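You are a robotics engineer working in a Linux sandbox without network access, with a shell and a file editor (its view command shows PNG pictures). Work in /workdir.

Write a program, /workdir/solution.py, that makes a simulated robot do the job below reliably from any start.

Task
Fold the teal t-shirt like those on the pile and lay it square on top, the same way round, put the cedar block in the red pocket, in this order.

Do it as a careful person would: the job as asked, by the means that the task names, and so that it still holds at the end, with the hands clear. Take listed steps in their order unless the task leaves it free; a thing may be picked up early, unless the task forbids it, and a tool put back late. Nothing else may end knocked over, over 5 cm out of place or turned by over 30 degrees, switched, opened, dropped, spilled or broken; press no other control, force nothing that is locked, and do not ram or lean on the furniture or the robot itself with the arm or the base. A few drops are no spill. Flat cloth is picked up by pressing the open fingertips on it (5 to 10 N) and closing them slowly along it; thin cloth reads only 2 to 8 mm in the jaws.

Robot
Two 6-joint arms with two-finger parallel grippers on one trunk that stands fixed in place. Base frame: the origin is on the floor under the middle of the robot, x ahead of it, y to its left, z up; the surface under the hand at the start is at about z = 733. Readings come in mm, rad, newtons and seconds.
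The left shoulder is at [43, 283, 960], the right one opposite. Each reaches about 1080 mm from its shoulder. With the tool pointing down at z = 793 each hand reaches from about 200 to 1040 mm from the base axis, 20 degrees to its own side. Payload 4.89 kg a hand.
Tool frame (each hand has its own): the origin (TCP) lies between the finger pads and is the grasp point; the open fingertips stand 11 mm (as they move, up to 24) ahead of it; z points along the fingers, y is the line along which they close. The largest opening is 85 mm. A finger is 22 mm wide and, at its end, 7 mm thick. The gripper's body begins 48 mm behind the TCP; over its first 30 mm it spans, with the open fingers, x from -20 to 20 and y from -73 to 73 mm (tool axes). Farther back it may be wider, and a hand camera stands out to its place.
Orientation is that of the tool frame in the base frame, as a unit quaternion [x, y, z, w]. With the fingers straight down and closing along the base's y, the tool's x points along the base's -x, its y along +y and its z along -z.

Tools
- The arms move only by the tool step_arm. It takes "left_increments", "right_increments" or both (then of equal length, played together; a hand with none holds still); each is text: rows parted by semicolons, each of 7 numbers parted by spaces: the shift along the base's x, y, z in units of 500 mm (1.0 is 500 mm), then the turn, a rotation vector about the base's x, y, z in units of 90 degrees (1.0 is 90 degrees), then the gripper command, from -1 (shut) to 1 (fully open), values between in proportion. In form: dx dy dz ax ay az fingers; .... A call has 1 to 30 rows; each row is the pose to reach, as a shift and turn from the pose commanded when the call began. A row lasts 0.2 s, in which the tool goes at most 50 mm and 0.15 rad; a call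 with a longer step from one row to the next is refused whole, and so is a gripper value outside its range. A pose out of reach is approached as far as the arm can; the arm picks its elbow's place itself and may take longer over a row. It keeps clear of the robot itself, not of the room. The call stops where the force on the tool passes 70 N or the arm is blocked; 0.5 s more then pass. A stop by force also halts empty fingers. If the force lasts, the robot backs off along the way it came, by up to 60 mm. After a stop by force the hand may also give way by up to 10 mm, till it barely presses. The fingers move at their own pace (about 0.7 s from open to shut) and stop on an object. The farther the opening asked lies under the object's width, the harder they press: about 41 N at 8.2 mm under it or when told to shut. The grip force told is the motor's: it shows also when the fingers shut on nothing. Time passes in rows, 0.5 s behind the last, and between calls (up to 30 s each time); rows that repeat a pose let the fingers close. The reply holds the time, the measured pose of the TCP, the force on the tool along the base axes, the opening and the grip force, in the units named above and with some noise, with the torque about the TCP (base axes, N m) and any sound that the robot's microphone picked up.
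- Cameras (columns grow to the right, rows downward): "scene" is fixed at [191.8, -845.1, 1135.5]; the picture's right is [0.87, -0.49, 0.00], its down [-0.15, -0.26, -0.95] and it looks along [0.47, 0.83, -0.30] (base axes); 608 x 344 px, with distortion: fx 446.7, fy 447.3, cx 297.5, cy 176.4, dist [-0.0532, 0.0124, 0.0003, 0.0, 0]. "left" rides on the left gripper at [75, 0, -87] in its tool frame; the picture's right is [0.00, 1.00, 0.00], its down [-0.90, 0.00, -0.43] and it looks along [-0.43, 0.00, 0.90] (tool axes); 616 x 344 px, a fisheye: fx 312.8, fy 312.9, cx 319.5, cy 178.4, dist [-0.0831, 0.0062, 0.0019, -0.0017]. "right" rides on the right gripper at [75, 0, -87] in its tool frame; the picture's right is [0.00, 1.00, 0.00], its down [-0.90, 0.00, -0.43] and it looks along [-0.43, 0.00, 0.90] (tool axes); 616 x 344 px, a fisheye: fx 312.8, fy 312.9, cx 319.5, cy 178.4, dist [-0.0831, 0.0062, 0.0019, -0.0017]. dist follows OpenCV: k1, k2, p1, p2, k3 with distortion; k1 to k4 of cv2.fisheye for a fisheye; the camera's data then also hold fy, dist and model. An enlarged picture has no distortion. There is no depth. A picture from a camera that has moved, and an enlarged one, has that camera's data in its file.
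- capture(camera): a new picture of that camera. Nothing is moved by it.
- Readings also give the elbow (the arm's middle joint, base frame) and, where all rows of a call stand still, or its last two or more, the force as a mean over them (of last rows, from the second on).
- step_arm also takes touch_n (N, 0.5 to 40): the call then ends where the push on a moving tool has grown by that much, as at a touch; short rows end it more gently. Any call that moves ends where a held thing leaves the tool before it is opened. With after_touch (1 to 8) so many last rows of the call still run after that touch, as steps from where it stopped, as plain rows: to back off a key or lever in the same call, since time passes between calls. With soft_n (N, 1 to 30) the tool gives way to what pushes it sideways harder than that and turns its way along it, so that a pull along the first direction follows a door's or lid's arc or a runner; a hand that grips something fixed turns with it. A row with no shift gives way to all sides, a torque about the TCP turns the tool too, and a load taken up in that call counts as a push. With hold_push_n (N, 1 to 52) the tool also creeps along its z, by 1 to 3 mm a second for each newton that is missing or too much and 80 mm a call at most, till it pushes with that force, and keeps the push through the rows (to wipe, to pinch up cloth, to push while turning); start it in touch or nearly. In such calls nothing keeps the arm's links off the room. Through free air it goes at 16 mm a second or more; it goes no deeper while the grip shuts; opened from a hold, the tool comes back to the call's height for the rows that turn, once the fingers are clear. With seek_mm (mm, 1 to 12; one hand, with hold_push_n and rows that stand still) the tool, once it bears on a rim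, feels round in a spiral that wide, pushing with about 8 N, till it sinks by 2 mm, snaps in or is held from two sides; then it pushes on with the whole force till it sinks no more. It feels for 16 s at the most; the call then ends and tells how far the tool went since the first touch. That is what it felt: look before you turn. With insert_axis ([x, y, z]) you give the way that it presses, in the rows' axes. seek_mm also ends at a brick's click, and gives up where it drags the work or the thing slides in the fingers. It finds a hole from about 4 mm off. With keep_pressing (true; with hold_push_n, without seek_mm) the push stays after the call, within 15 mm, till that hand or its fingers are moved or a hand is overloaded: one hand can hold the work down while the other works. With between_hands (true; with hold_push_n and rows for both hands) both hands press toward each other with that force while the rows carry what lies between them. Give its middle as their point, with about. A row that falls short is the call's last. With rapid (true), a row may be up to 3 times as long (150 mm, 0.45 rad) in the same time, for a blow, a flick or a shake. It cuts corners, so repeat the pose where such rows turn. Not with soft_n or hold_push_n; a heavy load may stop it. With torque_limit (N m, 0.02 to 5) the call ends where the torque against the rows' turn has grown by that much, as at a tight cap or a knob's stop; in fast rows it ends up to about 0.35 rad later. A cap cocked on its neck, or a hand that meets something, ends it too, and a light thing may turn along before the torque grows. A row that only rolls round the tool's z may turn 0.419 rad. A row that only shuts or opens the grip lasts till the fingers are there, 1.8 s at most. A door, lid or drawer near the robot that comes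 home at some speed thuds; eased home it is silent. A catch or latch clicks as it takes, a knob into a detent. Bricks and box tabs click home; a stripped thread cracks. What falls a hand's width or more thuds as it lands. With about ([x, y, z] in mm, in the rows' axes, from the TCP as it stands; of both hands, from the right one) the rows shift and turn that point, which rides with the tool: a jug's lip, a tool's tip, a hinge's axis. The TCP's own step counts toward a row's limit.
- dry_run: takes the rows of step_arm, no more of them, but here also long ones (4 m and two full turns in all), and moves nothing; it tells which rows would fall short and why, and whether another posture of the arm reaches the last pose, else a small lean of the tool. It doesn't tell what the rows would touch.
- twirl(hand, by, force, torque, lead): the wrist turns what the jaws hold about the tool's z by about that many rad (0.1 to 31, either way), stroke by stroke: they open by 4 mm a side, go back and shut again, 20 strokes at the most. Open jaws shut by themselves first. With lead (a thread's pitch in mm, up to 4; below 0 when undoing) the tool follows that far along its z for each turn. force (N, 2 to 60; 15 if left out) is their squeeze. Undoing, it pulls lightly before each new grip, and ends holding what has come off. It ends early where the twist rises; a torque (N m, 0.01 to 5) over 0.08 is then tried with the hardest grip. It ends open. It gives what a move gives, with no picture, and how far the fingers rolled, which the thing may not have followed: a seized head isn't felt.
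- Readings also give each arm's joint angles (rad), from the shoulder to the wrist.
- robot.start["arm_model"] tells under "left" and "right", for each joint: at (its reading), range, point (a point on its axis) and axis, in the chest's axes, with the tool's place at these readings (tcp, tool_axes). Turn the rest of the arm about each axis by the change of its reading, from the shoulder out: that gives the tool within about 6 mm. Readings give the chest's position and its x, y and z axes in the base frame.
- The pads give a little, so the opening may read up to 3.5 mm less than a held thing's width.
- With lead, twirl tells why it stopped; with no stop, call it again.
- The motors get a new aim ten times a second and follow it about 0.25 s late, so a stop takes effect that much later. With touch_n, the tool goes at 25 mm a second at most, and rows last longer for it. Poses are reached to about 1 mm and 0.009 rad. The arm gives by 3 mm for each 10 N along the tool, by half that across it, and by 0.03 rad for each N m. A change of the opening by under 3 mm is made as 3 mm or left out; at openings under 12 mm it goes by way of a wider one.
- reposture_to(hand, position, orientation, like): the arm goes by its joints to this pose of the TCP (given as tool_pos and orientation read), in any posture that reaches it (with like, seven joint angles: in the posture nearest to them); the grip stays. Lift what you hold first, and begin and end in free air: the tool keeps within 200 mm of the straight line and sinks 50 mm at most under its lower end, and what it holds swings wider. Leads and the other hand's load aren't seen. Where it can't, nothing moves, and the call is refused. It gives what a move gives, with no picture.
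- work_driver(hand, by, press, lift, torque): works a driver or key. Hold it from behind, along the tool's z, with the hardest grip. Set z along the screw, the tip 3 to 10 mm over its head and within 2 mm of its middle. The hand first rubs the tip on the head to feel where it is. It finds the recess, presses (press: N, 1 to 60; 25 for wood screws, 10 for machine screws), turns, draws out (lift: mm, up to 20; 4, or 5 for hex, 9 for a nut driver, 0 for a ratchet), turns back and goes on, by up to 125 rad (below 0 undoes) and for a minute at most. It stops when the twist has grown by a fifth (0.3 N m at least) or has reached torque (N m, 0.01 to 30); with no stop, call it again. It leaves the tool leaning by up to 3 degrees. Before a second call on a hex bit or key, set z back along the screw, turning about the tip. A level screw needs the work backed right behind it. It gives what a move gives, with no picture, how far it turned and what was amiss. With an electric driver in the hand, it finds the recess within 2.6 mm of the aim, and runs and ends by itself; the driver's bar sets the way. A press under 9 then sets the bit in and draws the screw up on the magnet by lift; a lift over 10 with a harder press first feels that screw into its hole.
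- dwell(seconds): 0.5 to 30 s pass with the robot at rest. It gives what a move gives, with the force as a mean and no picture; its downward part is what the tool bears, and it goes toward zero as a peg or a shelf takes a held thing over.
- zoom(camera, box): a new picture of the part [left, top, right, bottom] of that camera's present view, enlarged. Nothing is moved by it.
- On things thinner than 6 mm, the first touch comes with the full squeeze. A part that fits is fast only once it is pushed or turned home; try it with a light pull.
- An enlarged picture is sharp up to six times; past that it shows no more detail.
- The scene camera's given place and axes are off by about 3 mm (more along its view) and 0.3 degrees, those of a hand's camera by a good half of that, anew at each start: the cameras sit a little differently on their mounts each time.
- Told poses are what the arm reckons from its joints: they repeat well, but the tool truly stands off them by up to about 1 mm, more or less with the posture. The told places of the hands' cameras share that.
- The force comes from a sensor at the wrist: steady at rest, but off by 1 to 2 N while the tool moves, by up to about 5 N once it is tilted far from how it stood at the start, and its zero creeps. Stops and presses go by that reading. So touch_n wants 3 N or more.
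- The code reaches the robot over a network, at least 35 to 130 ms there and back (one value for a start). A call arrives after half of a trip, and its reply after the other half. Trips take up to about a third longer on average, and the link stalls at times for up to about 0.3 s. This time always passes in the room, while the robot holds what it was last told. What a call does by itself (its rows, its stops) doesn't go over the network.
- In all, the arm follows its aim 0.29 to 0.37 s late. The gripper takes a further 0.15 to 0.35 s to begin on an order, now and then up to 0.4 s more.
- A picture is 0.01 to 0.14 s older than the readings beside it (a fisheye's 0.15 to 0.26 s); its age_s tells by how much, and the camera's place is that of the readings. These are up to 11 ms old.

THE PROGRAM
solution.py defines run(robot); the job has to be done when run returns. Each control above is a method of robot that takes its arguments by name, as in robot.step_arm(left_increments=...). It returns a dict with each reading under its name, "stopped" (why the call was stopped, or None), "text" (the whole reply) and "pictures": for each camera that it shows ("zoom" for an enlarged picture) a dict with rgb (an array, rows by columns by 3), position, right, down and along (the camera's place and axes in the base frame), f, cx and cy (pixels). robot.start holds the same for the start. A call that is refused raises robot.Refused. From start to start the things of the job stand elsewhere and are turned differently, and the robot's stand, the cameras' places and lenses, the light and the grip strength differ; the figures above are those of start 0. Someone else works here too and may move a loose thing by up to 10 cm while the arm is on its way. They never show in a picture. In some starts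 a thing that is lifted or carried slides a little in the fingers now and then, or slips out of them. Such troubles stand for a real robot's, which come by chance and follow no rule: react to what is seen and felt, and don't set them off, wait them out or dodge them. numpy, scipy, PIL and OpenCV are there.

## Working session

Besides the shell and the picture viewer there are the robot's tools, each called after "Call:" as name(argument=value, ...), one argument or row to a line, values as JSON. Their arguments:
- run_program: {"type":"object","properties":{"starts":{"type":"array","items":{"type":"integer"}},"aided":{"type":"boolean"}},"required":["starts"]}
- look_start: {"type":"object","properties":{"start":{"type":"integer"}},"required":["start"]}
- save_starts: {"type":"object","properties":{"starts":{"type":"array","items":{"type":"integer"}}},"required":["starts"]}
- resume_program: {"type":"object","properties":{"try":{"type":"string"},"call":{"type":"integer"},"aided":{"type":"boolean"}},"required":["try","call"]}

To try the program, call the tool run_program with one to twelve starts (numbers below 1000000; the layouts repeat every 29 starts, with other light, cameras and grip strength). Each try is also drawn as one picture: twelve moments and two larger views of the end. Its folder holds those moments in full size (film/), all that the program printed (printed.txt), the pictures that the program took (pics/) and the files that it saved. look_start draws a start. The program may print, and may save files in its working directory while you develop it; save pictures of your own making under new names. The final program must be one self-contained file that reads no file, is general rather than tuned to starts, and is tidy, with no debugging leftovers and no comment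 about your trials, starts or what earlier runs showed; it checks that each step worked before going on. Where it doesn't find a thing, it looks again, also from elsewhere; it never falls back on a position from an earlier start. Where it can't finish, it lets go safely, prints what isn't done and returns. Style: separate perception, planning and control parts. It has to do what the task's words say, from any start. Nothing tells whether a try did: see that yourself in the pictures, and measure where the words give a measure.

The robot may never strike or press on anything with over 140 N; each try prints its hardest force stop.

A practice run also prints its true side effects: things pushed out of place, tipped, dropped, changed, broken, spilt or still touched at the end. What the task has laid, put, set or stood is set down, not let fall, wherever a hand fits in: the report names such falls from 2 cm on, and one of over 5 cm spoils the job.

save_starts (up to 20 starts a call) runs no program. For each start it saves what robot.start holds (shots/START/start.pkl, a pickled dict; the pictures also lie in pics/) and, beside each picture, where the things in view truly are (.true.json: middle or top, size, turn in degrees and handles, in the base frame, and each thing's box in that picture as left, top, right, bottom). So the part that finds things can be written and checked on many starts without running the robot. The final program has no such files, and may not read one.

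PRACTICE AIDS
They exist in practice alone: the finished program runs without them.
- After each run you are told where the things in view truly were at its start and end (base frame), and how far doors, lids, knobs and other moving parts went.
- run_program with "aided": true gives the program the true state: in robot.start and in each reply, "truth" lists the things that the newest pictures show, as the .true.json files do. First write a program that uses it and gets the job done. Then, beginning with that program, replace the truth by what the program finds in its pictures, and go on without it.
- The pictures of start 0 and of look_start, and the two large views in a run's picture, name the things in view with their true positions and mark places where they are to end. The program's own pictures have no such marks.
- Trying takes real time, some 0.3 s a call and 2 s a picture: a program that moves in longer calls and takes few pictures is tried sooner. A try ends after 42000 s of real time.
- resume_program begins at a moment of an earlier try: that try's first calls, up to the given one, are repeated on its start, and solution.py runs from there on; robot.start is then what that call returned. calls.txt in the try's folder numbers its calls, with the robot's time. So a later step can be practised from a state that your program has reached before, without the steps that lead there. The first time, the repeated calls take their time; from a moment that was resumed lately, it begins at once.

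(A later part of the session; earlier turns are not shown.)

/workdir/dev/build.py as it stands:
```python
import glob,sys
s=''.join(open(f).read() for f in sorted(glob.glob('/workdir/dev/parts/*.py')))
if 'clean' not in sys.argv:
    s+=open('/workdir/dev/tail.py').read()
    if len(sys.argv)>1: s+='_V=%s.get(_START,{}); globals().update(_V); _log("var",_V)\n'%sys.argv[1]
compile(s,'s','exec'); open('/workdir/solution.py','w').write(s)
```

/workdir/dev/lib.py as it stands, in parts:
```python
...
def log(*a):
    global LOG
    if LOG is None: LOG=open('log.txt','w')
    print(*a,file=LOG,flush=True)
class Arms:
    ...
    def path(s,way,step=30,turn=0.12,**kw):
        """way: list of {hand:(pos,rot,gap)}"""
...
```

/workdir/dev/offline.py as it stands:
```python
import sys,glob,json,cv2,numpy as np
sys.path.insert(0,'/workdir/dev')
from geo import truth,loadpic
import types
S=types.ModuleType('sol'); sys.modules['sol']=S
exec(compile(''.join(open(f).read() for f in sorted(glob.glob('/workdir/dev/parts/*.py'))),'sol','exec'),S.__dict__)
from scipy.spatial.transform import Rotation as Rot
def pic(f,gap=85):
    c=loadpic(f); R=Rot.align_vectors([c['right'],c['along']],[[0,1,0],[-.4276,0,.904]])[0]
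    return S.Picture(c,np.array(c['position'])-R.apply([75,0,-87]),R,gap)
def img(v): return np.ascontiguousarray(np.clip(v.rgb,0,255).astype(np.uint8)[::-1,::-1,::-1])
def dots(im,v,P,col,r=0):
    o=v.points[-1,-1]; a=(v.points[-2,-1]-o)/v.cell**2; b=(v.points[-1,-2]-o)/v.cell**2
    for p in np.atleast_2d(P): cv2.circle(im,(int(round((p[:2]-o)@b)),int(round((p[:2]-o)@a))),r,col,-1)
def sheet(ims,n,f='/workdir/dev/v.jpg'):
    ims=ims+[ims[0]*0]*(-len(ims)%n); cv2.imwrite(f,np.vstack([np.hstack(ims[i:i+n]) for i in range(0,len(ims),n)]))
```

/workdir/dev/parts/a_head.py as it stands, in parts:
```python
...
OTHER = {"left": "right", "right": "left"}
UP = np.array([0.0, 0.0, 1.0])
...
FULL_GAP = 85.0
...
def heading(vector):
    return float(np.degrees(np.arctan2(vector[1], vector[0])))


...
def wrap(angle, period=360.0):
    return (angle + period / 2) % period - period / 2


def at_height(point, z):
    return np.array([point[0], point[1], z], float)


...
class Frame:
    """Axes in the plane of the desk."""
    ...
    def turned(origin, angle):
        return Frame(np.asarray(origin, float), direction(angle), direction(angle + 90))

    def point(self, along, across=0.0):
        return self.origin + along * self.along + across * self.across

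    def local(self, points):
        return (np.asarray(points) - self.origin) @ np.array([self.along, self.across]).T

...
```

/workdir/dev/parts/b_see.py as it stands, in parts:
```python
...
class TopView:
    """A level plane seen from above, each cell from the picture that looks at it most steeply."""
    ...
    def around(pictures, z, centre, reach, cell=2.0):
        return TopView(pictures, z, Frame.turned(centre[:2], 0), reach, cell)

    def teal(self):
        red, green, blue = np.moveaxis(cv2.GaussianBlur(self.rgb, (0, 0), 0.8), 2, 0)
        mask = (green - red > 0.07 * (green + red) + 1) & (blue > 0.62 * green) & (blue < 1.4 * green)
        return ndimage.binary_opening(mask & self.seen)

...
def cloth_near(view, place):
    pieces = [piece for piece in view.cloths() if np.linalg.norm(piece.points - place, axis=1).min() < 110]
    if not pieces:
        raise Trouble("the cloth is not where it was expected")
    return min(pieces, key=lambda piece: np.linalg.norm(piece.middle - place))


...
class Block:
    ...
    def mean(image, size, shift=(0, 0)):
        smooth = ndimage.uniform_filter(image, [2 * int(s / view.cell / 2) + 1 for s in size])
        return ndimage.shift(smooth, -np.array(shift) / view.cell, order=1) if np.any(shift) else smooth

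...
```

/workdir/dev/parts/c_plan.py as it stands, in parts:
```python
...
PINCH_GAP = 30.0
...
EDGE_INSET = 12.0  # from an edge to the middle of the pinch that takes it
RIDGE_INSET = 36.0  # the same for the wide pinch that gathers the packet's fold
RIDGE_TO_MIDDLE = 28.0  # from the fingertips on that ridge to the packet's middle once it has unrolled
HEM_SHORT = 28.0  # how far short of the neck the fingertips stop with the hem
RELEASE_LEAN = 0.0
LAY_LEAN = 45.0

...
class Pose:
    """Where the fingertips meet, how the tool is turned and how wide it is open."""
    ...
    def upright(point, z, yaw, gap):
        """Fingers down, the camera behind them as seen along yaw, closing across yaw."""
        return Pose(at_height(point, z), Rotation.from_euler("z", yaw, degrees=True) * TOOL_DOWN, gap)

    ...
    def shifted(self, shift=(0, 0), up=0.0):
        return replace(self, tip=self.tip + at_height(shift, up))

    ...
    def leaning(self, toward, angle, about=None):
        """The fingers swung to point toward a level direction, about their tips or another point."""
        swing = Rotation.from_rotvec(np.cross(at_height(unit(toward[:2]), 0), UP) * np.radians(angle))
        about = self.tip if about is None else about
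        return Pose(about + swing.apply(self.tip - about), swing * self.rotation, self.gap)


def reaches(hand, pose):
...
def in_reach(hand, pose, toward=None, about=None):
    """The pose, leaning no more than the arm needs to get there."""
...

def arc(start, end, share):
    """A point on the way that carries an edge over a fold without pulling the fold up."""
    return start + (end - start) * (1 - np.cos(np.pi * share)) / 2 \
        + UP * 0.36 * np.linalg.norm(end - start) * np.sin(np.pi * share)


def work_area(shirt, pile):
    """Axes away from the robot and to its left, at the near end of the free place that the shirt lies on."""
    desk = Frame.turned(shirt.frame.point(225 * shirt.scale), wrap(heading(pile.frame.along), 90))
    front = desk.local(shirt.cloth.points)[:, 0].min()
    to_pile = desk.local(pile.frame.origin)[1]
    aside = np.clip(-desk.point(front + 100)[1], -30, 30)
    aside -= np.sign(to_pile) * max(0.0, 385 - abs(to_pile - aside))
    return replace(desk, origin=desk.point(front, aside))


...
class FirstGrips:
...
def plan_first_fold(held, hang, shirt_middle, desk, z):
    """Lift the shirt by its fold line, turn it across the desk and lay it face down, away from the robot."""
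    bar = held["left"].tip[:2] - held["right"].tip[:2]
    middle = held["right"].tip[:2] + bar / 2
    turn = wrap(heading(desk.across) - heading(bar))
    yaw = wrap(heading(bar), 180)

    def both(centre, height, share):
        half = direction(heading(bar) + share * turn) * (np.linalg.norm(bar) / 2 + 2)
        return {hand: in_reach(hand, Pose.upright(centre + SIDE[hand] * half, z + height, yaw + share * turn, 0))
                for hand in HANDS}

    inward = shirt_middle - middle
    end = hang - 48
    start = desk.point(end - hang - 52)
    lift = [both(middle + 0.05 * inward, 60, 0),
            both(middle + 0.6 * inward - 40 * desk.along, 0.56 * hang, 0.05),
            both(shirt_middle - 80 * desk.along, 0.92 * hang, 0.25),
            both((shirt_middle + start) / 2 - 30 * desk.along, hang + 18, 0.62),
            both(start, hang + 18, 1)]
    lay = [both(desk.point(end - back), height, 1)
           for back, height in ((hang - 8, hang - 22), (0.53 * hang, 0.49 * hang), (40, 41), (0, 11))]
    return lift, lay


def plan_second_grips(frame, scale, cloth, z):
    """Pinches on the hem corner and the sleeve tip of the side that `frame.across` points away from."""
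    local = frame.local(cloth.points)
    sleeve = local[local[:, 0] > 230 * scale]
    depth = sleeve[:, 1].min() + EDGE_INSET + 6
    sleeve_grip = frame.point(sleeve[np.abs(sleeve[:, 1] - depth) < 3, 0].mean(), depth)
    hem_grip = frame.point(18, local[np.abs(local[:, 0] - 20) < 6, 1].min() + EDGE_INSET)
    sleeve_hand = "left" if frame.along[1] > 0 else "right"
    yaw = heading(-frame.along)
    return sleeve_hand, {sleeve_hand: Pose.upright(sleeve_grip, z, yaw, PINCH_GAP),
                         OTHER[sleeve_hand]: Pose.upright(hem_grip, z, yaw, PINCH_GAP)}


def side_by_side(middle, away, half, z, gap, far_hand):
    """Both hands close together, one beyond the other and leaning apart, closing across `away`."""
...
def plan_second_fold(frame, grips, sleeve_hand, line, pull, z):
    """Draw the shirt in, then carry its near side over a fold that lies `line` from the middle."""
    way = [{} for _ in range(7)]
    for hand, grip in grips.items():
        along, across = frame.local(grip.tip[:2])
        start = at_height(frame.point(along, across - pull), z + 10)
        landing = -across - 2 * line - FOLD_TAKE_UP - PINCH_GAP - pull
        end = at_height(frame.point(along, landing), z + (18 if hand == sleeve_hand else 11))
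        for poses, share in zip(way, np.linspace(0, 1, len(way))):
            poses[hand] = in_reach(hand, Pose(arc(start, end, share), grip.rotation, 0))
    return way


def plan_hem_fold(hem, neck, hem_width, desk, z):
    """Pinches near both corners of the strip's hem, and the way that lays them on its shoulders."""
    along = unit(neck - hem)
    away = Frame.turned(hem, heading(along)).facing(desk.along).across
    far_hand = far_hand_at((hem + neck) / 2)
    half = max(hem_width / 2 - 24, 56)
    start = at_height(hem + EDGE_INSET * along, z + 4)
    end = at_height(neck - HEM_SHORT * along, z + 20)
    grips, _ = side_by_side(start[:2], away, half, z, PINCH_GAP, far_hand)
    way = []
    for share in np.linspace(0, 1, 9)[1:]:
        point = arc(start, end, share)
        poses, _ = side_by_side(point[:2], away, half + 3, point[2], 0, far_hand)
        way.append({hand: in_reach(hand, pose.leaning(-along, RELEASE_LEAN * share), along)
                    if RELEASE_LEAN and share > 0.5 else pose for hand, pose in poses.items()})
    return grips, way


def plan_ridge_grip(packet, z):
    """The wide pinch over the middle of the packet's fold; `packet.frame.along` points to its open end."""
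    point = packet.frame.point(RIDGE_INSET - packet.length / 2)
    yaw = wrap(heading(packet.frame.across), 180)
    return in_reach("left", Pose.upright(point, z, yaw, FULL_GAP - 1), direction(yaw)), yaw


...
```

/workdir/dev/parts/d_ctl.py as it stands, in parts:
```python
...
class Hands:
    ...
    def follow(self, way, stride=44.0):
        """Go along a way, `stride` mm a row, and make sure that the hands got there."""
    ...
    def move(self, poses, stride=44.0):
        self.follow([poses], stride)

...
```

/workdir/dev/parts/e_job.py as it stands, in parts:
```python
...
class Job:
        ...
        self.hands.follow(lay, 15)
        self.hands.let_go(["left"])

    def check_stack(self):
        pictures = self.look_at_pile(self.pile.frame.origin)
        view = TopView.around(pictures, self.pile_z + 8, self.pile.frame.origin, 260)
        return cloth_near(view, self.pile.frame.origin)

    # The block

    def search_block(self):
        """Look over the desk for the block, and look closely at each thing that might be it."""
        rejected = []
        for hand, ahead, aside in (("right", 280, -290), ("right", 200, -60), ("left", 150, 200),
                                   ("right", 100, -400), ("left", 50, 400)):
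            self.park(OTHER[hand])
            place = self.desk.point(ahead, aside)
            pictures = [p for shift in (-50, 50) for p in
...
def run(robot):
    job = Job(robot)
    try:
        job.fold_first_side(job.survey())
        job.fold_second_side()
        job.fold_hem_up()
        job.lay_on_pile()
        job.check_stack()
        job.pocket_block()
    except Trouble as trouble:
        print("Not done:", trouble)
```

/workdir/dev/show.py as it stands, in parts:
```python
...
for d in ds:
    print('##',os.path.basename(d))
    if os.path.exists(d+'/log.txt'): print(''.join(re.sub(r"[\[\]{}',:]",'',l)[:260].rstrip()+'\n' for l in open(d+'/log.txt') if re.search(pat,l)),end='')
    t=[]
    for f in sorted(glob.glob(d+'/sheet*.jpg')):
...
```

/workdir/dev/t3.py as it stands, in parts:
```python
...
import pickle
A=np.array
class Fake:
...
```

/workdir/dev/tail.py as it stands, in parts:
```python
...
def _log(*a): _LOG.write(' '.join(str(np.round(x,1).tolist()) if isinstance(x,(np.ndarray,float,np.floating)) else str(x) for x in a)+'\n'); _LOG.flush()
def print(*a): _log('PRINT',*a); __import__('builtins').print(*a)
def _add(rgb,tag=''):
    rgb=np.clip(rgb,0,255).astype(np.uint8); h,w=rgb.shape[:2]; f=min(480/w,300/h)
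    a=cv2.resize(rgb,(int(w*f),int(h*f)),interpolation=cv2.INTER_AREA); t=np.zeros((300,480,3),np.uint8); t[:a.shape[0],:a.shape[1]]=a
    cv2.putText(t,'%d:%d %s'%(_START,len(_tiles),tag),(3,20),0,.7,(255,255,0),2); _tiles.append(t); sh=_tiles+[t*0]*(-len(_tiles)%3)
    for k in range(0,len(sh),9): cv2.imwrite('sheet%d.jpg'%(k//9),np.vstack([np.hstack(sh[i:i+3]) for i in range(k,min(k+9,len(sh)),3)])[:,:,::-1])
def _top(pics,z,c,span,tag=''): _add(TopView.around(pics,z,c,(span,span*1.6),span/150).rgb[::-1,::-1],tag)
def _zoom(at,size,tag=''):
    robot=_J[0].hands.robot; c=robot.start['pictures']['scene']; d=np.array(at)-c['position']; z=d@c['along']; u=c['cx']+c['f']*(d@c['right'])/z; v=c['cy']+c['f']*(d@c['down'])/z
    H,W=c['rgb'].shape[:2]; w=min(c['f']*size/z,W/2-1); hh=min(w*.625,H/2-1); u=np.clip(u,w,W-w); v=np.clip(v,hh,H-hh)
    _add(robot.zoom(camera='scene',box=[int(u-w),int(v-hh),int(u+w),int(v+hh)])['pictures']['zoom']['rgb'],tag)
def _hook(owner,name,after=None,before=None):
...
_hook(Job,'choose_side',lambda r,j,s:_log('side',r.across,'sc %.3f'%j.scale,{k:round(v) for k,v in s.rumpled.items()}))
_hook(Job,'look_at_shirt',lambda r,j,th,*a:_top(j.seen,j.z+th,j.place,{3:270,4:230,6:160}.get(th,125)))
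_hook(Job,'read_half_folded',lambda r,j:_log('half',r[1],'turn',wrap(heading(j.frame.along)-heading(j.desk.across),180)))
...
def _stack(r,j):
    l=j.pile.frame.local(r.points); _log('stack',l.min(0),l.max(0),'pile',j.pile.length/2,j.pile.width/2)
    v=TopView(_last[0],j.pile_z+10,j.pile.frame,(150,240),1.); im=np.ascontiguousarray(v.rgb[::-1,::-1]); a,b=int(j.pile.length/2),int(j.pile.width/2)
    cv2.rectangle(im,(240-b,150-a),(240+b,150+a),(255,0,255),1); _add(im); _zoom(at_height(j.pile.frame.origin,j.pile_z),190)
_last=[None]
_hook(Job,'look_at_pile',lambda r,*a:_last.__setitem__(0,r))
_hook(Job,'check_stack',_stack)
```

View /workdir/dev/v.jpg

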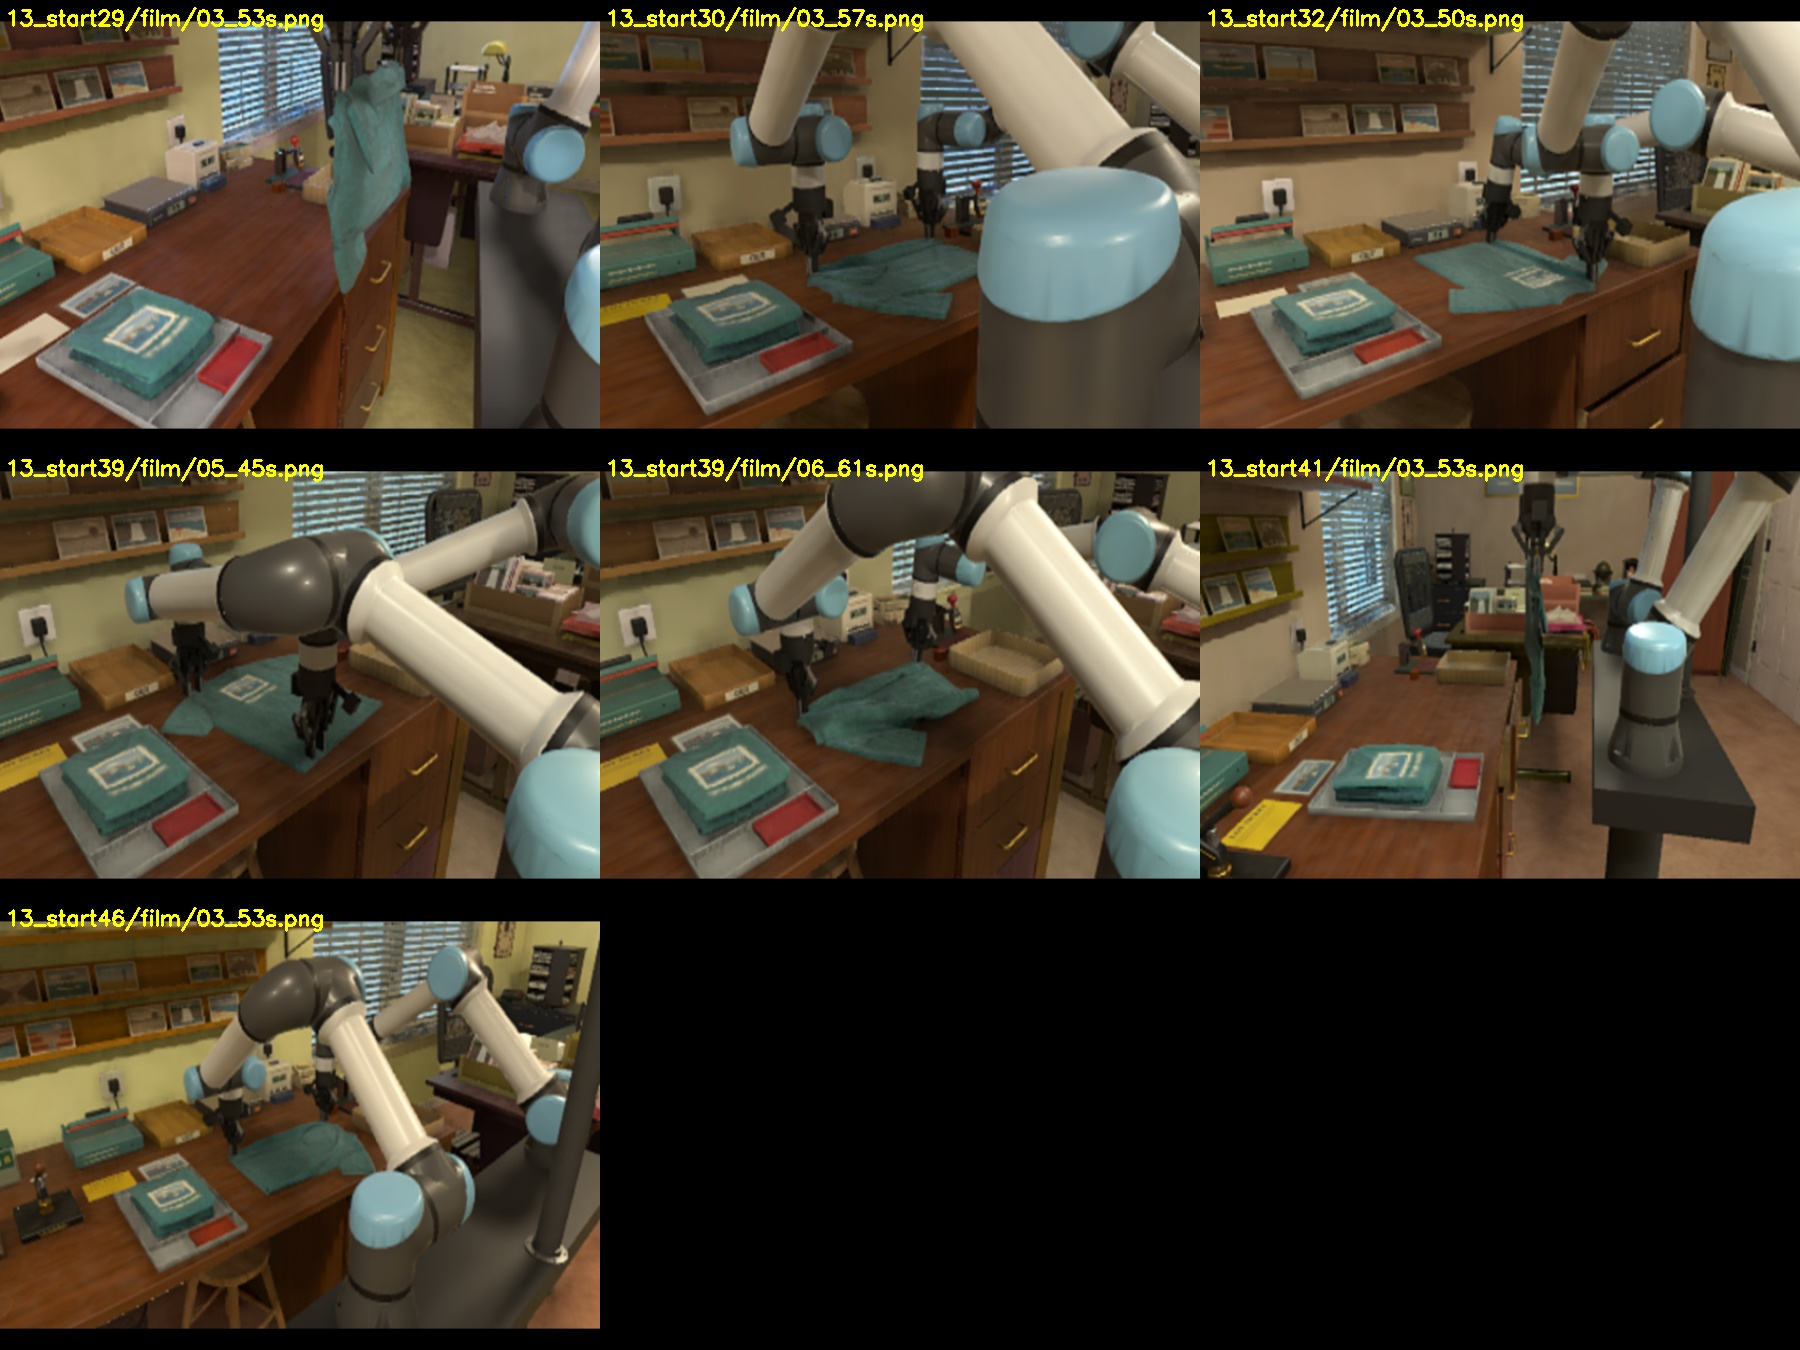

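```bash
cd /workdir/dev
cat > t4.py <<'E'
from offline import *
from scipy import ndimage
import re
def hmap(pics,frame,reach,zs,cell=1.5,win=13):
    cost=[]
    for z in zs:
        g=[]
        for p in pics:
            v=S.TopView([p],z,frame,reach,cell); a=np.log(v.rgb.sum(2)+10); a=cv2.GaussianBlur(a,(0,0),.8)-cv2.GaussianBlur(a,(0,0),4)
            g.append(a/np.sqrt(cv2.GaussianBlur(a*a,(0,0),3)+1e-5)*v.seen)
        c=sum(g[i]*g[j] for i in range(len(g)) for j in range(i))
        cost.append(cv2.GaussianBlur(c,(0,0),win/3))
    return np.array(zs)[np.argmax(ndimage.gaussian_filter1d(np.array(cost),1,axis=0),0)]
if __name__=='__main__':
  ims=[];r2=[]
  for s in (29,30,32,41,46):
    d=f'/workdir/runs/013_start{s}'; l=[x for x in open(d+'/log.txt') if x.startswith('survey')][0]; n=[float(x) for x in re.findall(r'-?\d+\.\d',l)]
    fs=sorted(glob.glob(d+'/pics/*.png')); k=[i for i,f in enumerate(fs) if 'zoom' in f][-1]; fr=S.Frame.turned(n[2:4],n[4])
    for ff,z0,o in ((fs[7:9],n[0]+22,ims),(fs[k-2:k],n[0]+42,r2)):
        h=hmap([pic(f) for f in ff],fr,(135,120),z0+np.arange(-10,56,1.5))-z0
        o.append(cv2.resize(cv2.applyColorMap(np.uint8(np.clip(h/50,0,1)*255)[::-1,::-1],cv2.COLORMAP_TURBO),None,fx=2,fy=2))
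        print(s,np.percentile(h[30:-40,30:-30],[5,25,50,75,95]))
  sheet(ims+r2,5)
E
time python3 t4.py
```

```text
29 [ 5.   9.5 11.  14.  17. ]
29 [ 9.5 23.  27.5 30.5 36.5]
30 [ 9.5 15.5 17.  18.5 23. ]
30 [26. 32. 38. 41. 47.]
32 [ 8.  11.  12.5 15.5 18.5]
32 [20.  24.5 29.  33.5 44. ]
41 [ 6.5 11.  14.  15.5 21.5]
41 [16.25 26.   30.5  36.5  47.  ]
46 [ 5.  12.5 14.  15.5 20. ]
46 [21.5 26.  29.  35.  44. ]
real	0m3.975s
user	0m3.912s
sys	0m0.193s
```

View /workdir/dev/v.jpg

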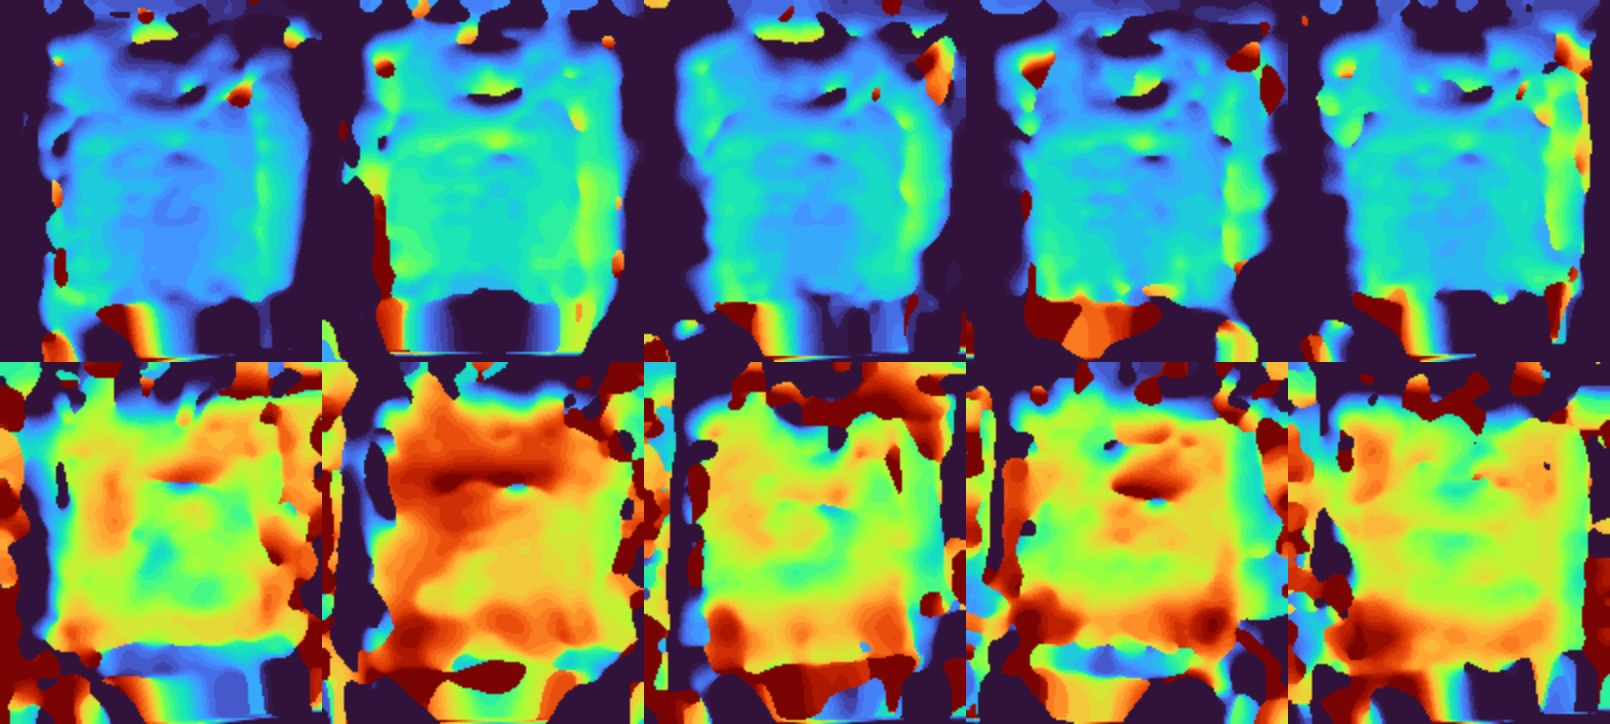

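```bash
cd /workdir/dev && cat > t5.py <<'E'
from t4 import *
R=[[],[],[]]
for s in (29,30,32,41,46):
    d=f'/workdir/runs/013_start{s}'; l=[x for x in open(d+'/log.txt') if x.startswith('survey')][0]; n=[float(x) for x in re.findall(r'-?\d+\.\d',l)]
    fs=sorted(glob.glob(d+'/pics/*.png')); k=[i for i,f in enumerate(fs) if 'zoom' in f][0]
    for o,j in zip(R,(k-12,k-8,k-2)):
        P=[pic(f) for f in fs[j:j+2]]; c=np.mean([p.position[:2] for p in P],0)+[90,0]
        c=S.cloth_near(S.TopView.around(P,n[0]+8,c,300),c).middle
        h=hmap(P,S.Frame.turned(c,n[4]),(135,240),n[0]+np.arange(-4,46,1.))-n[0]
        m=ndimage.binary_erosion(S.TopView(P,n[0]+10,S.Frame.turned(c,n[4]),(135,240),1.5).teal(),iterations=3)
        o.append(cv2.applyColorMap(np.uint8(np.clip(h*m/50,0,1)*255)[::-1,::-1],cv2.COLORMAP_TURBO))
        print(s,np.percentile(h[m],[5,25,50,75,95]))
sheet(sum(R,[]),5)
E
python3 t5.py
```

```text
29 [-4.  1.  7. 31. 45.]
29 [-3.  5. 14. 32. 45.]
29 [ 9. 15. 19. 29. 45.]
30 [ 1.  7. 10. 16. 45.]
30 [ 3. 11. 17. 23. 45.]
30 [ 6. 18. 24. 30. 45.]
32 [ 5.  8. 10. 13. 36.]
32 [ 4. 10. 15. 23. 45.]
32 [10. 22. 26. 30. 45.]
41 [-4. -1.  4. 10. 42.]
41 [-4.  1. 10. 20. 43.]
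41 [ 4. 13. 21. 34. 45.]
46 [-1.  3.  5. 10. 44.]
46 [ 0. 10. 16. 24. 45.]
46 [ 7. 18. 26. 33. 44.]
```

View /workdir/dev/v.jpg

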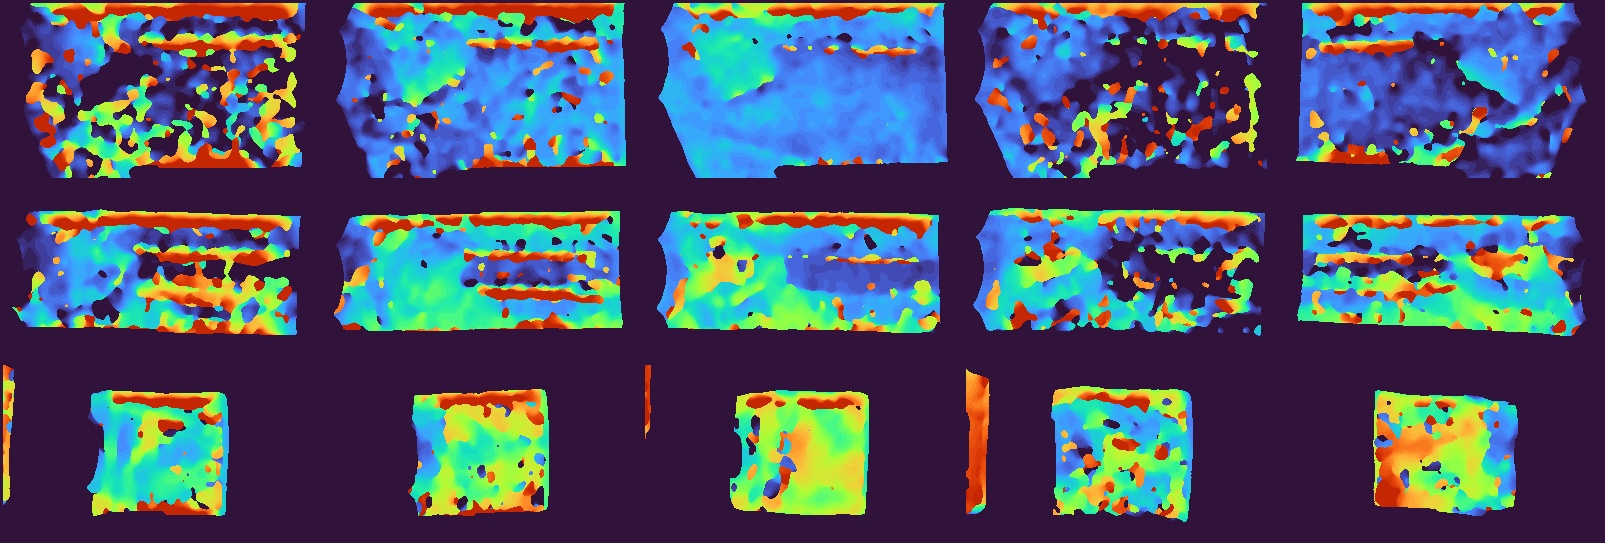

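```bash
cd /workdir && python3 - <<'E'
p='dev/parts/c_plan.py'; s=open(p).read()
def rep(a,b):
    global s
    assert s.count(a)==1,a
    s=s.replace(a,b)
rep('''HEM_SHORT = 28.0  # how far short of the neck the fingertips stop with the hem
RELEASE_LEAN = 0.0
''','''HEM_SHORT = 4.0  # how far short of the neck the fingertips stop with the hem
SIDE_LEAN = 0.0
HEM_LEAN = 0.0
EDGE_GAP = 30.0
RIDGE_GAP = 84.0
COMB = 38.0
SIDE_SLACK = 22.0
SIDE_YAW = 0.0
PAT = 0
# The way that carries an edge over a fold and lays it out taut, as (way on, height) in shares of its span.
OVER_FOLD = ((0, 0), (0.1, 0.13), (0.28, 0.29), (0.46, 0.33), (0.68, 0.19), (0.9, 0.03), (1, 0))
''')
rep(s[s.index('def arc('):s.index('def work_area')],'''def over_fold(start, end):
    """Points on the way over a fold, each with the share of the span that lies behind it."""
    return [(start + share * (end - start) + UP * height * np.linalg.norm(end - start), share)
            for share, height in OVER_FOLD]


def trailing(hand, pose, way, angle):
    """The pose with its fingers trailing behind along a way, by as much of an angle as the arm allows."""
    for lean in np.arange(angle, 0, -2.0):
        if reaches(hand, pose.leaning(-way, lean)):
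            return pose.leaning(-way, lean).shifted(up=0.3 * lean)
    return in_reach(hand, pose)


''')
rep('''            both((shirt_middle + start) / 2 - 30 * desk.along, hang + 18, 0.62),
            both(start, hang + 18, 1)]''','''            both((shirt_middle + start) / 2 - 30 * desk.along, hang + 80, 0.62),
            both(start, hang + 95, 1)]''')
rep('''for back, height in ((hang - 8, hang - 22),''','''for back, height in ((hang + 52, hang + 10), (hang - 8, hang - 22),''')
rep('''    yaw = heading(-frame.along)
    return sleeve_hand, {sleeve_hand: Pose.upright(sleeve_grip, z, yaw, PINCH_GAP),
                         OTHER[sleeve_hand]: Pose.upright(hem_grip, z, yaw, PINCH_GAP)}''','''    yaw = heading(frame.across if SIDE_YAW else -frame.along)
    return sleeve_hand, {sleeve_hand: Pose.upright(sleeve_grip, z, yaw, EDGE_GAP),
                         OTHER[sleeve_hand]: Pose.upright(hem_grip, z, yaw, EDGE_GAP)}''')
rep("way = [{} for _ in range(7)]","way = [{} for _ in OVER_FOLD]")
rep("FOLD_TAKE_UP - PINCH_GAP - pull","FOLD_TAKE_UP - SIDE_SLACK - pull")
rep('''        for poses, share in zip(way, np.linspace(0, 1, len(way))):
            poses[hand] = in_reach(hand, Pose(arc(start, end, share), grip.rotation, 0))''','''        for poses, (point, share) in zip(way, over_fold(start, end)):
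            poses[hand] = trailing(hand, Pose(point, grip.rotation, 0), frame.across, SIDE_LEAN * share)''')
rep("grips, _ = side_by_side(start[:2], away, half, z, PINCH_GAP, far_hand)","grips, _ = side_by_side(start[:2], away, half, z, EDGE_GAP, far_hand)")
rep(s[s.index('    for share in np.linspace(0, 1, 9)[1:]:'):s.index('    return grips, way')],'''    for point, share in over_fold(start, end)[1:]:
        poses, _ = side_by_side(point[:2], away, half + 3, point[2], 0, far_hand)
        way.append({hand: trailing(hand, pose, along, HEM_LEAN * max(0.0, 2 * share - 1))
                    for hand, pose in poses.items()})
''')
rep("Pose.upright(point, z, yaw, FULL_GAP - 1)","Pose.upright(point, z, yaw, RIDGE_GAP)")
open(p,'w').write(s)

p='dev/parts/e_job.py'; s=open(p).read()
rep('''    # The block
''','''    def pat_down(self):
        yaw = wrap(heading(self.pile.frame.along), 180)
        way = []
        for along, across in ((55, 0), (10, 30), (10, -30), (-35, -30), (-35, 30), (-85, 30), (-85, -30), (-85, 0)):
            pat = in_reach("left", Pose.upright(self.pile.frame.point(along, across), self.pile_z + 12, yaw, FULL_GAP))
            way += [{"left": pat.shifted(up=up - 12)} for up in (48, 0, 0, 48)]
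        self.hands.move({"left": way[0]["left"].shifted(up=40)})
        self.hands.follow(way, 25)

    # The block
''')
rep('''        job.check_stack()
''','''        job.check_stack()
        if PAT:
            job.pat_down()
            job.check_stack()
''')
open(p,'w').write(s)

p='dev/tail.py'; s=open(p).read()
rep('''_hook(Job,'look_at_shirt',lambda r,j,th,*a:_top(j.seen,j.z+th,j.place,{3:270,4:230,6:160}.get(th,125)))''',
'''def _truth(j):
    if 'truth' not in j.hands.robot.start: return None
    return next((t for t in j.hands.robot.capture(camera='left')['truth'] if t['name']=='teal t-shirt'),None)
def _shirt(r,j,th,*a):
    _top(j.seen,j.z+th,j.place,{3:270,4:230,6:160}.get(th,125)); t=th>3 and _truth(j)
    if t: _log('T%d mid %.0f top %.0f'%(th,t['centre'][2]-j.z,t['top_z']-j.z))
_hook(Job,'look_at_shirt',_shirt)''')
rep('''_add(im); _zoom(at_height(j.pile.frame.origin,j.pile_z),190)
''','''_add(im); _zoom(at_height(j.pile.frame.origin,j.pile_z),190)
    t=_truth(j); L=lambda p:np.round(j.pile.frame.local(np.array(p)[...,:2])).astype(int).tolist()
    if t: _log('TS mid %.0f top %.0f'%(t['centre'][2]-j.z-40,t['top_z']-j.z-40),'c',L(t['centre']),'neck',L(t['neck']),'hem',L(t['own_corners'][:2]),'cor',L(t['corners']))
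''')
open(p,'w').write(s)
p='dev/show.py'; s=open(p).read()
rep(""".rstrip()+'\\n' for l in open(d+'/log.txt') if re.search(pat,l)),end='')""",""".rstrip()+'; ' for l in open(d+'/log.txt') if re.search(pat,l)))""")
rep("print('##',os.path.basename(d))","print('#',os.path.basename(d)[9:],end=' ')")
open(p,'w').write(s)
E
cd dev; sed -i 's/^A=np.array/A=np.array; S.HEM_LEAN=35/' t3.py; python3 t3.py | cut -d'|' -f3,4 | tr '\n' ';'
```

```text
 p70 c31 l41 r0 l0 | p90 c31 l40 r0 l0; p110 c31 l40 r0 l0 | p90 c31 l42 r0 l0; p130 c31 l42 r0 l0 | p110 c31 l41 r0 l0; p161 c28 l46 r0 l7 | p161 c31 l45 r0 l7; p110 c31 l36 r0 l0 | p90 c31 l41 r0 l0; p40 c31 l42 r0 l0 | p40 c31 l40 r0 l0; p80 c31 l40 r0 l0 | p60 c31 l42 r0 l0; p161 c31 l42 r0 l13 | p161 c31 l35 r0 l13; p50 c31 l38 r0 l0 | p30 c31 l42 r0 l0; p100 c31 l41 r0 l3 | p110 c31 l35 r0 l9; p70 c31 l35 r0 l0 | p80 c31 l40 r0 l0; p50 c31 l35 r0 l0 | p30 c31 l42 r0 l0; p0 c31 l38 r0 l0 | p0 c31 l40 r0 l0; p70 c31 l40 r0 l0 | p70 c31 l42 r0 l0; p70 c31 l42 r0 l0 | p80 c31 l42 r0 l0; p161 c31 l36 r0 l5 | p150 c31 l41 r0 l5; p161 c25 l47 r0 l8 | p161 c17 l50 r0 l7; p20 c31 l35 r0 l0 | p10 c31 l41 r0 l0; p161 c31 l35 r0 l7 | p161 c31 l42 r0 l7; p0 c31 l35 r0 l0 | p0 c31 l40 r0 l0; p20 c31 l36 r0 l0 | p0 c31 l41 r0 l0; p0 c31 l35 r0 l0 | p0 c31 l40 r0 l0; p80 c31 l41 r0 l0 | p90 c31 l40 r0 l0; p30 c31 l42 r0 l0 | p50 c31 l40 r0 l0; p0 c31 l35 r0 l0 | p0 c31 l40 r0 l0; p50 c31 l34 r0 l0 | p70 c31 l40 r0 l0; p30 c31 l42 r0 l0 | p40 c31 l40 r0 l0; p10 c31 l40 r0 l0 | p0 c31 l41 r0 l0; p10 c31 l40 r0 l0 | p0 c31 l41 r0 l0;
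```

```bash
cd /workdir && cat > dev/var.py <<'E'
import subprocess,sys
def build(starts,*groups):
    V={s:{} for s in starts}
    for names,vals in groups:
        for k,s in enumerate(starts): V[s].update(zip(names.split(),vals[k%len(vals)]))
    subprocess.run(['python3','/workdir/dev/build.py',repr(V)],check=True); print(starts)
E
sed -i 's/_log("var",_V)/_log("var",*_V.values())/' dev/build.py
cd dev && python3 -c "
from var import *
build([58+l for l in (2,4,10,12,15,16,17,19,20,22,25,28)],
 ('EDGE_GAP EDGE_INSET SIDE_LEAN COMB SIDE_YAW SIDE_SLACK HEM_LEAN',[(30,12,0,38,0,22,0),(30,12,40,0,0,22,35),(22,9,40,0,0,16,35),(22,9,0,30,0,16,0),(24,10,50,0,1,10,25),(22,9,25,30,0,16,20)]),
 ('RIDGE_GAP RIDGE_INSET LAY_LEAN RIDGE_TO_MIDDLE PAT',[(84,36,45,30,1),(70,28,45,43,1),(84,26,52,38,1),(60,26,52,50,1)]))"
```

```text
[60, 62, 68, 70, 73, 74, 75, 77, 78, 80, 83, 86]
```

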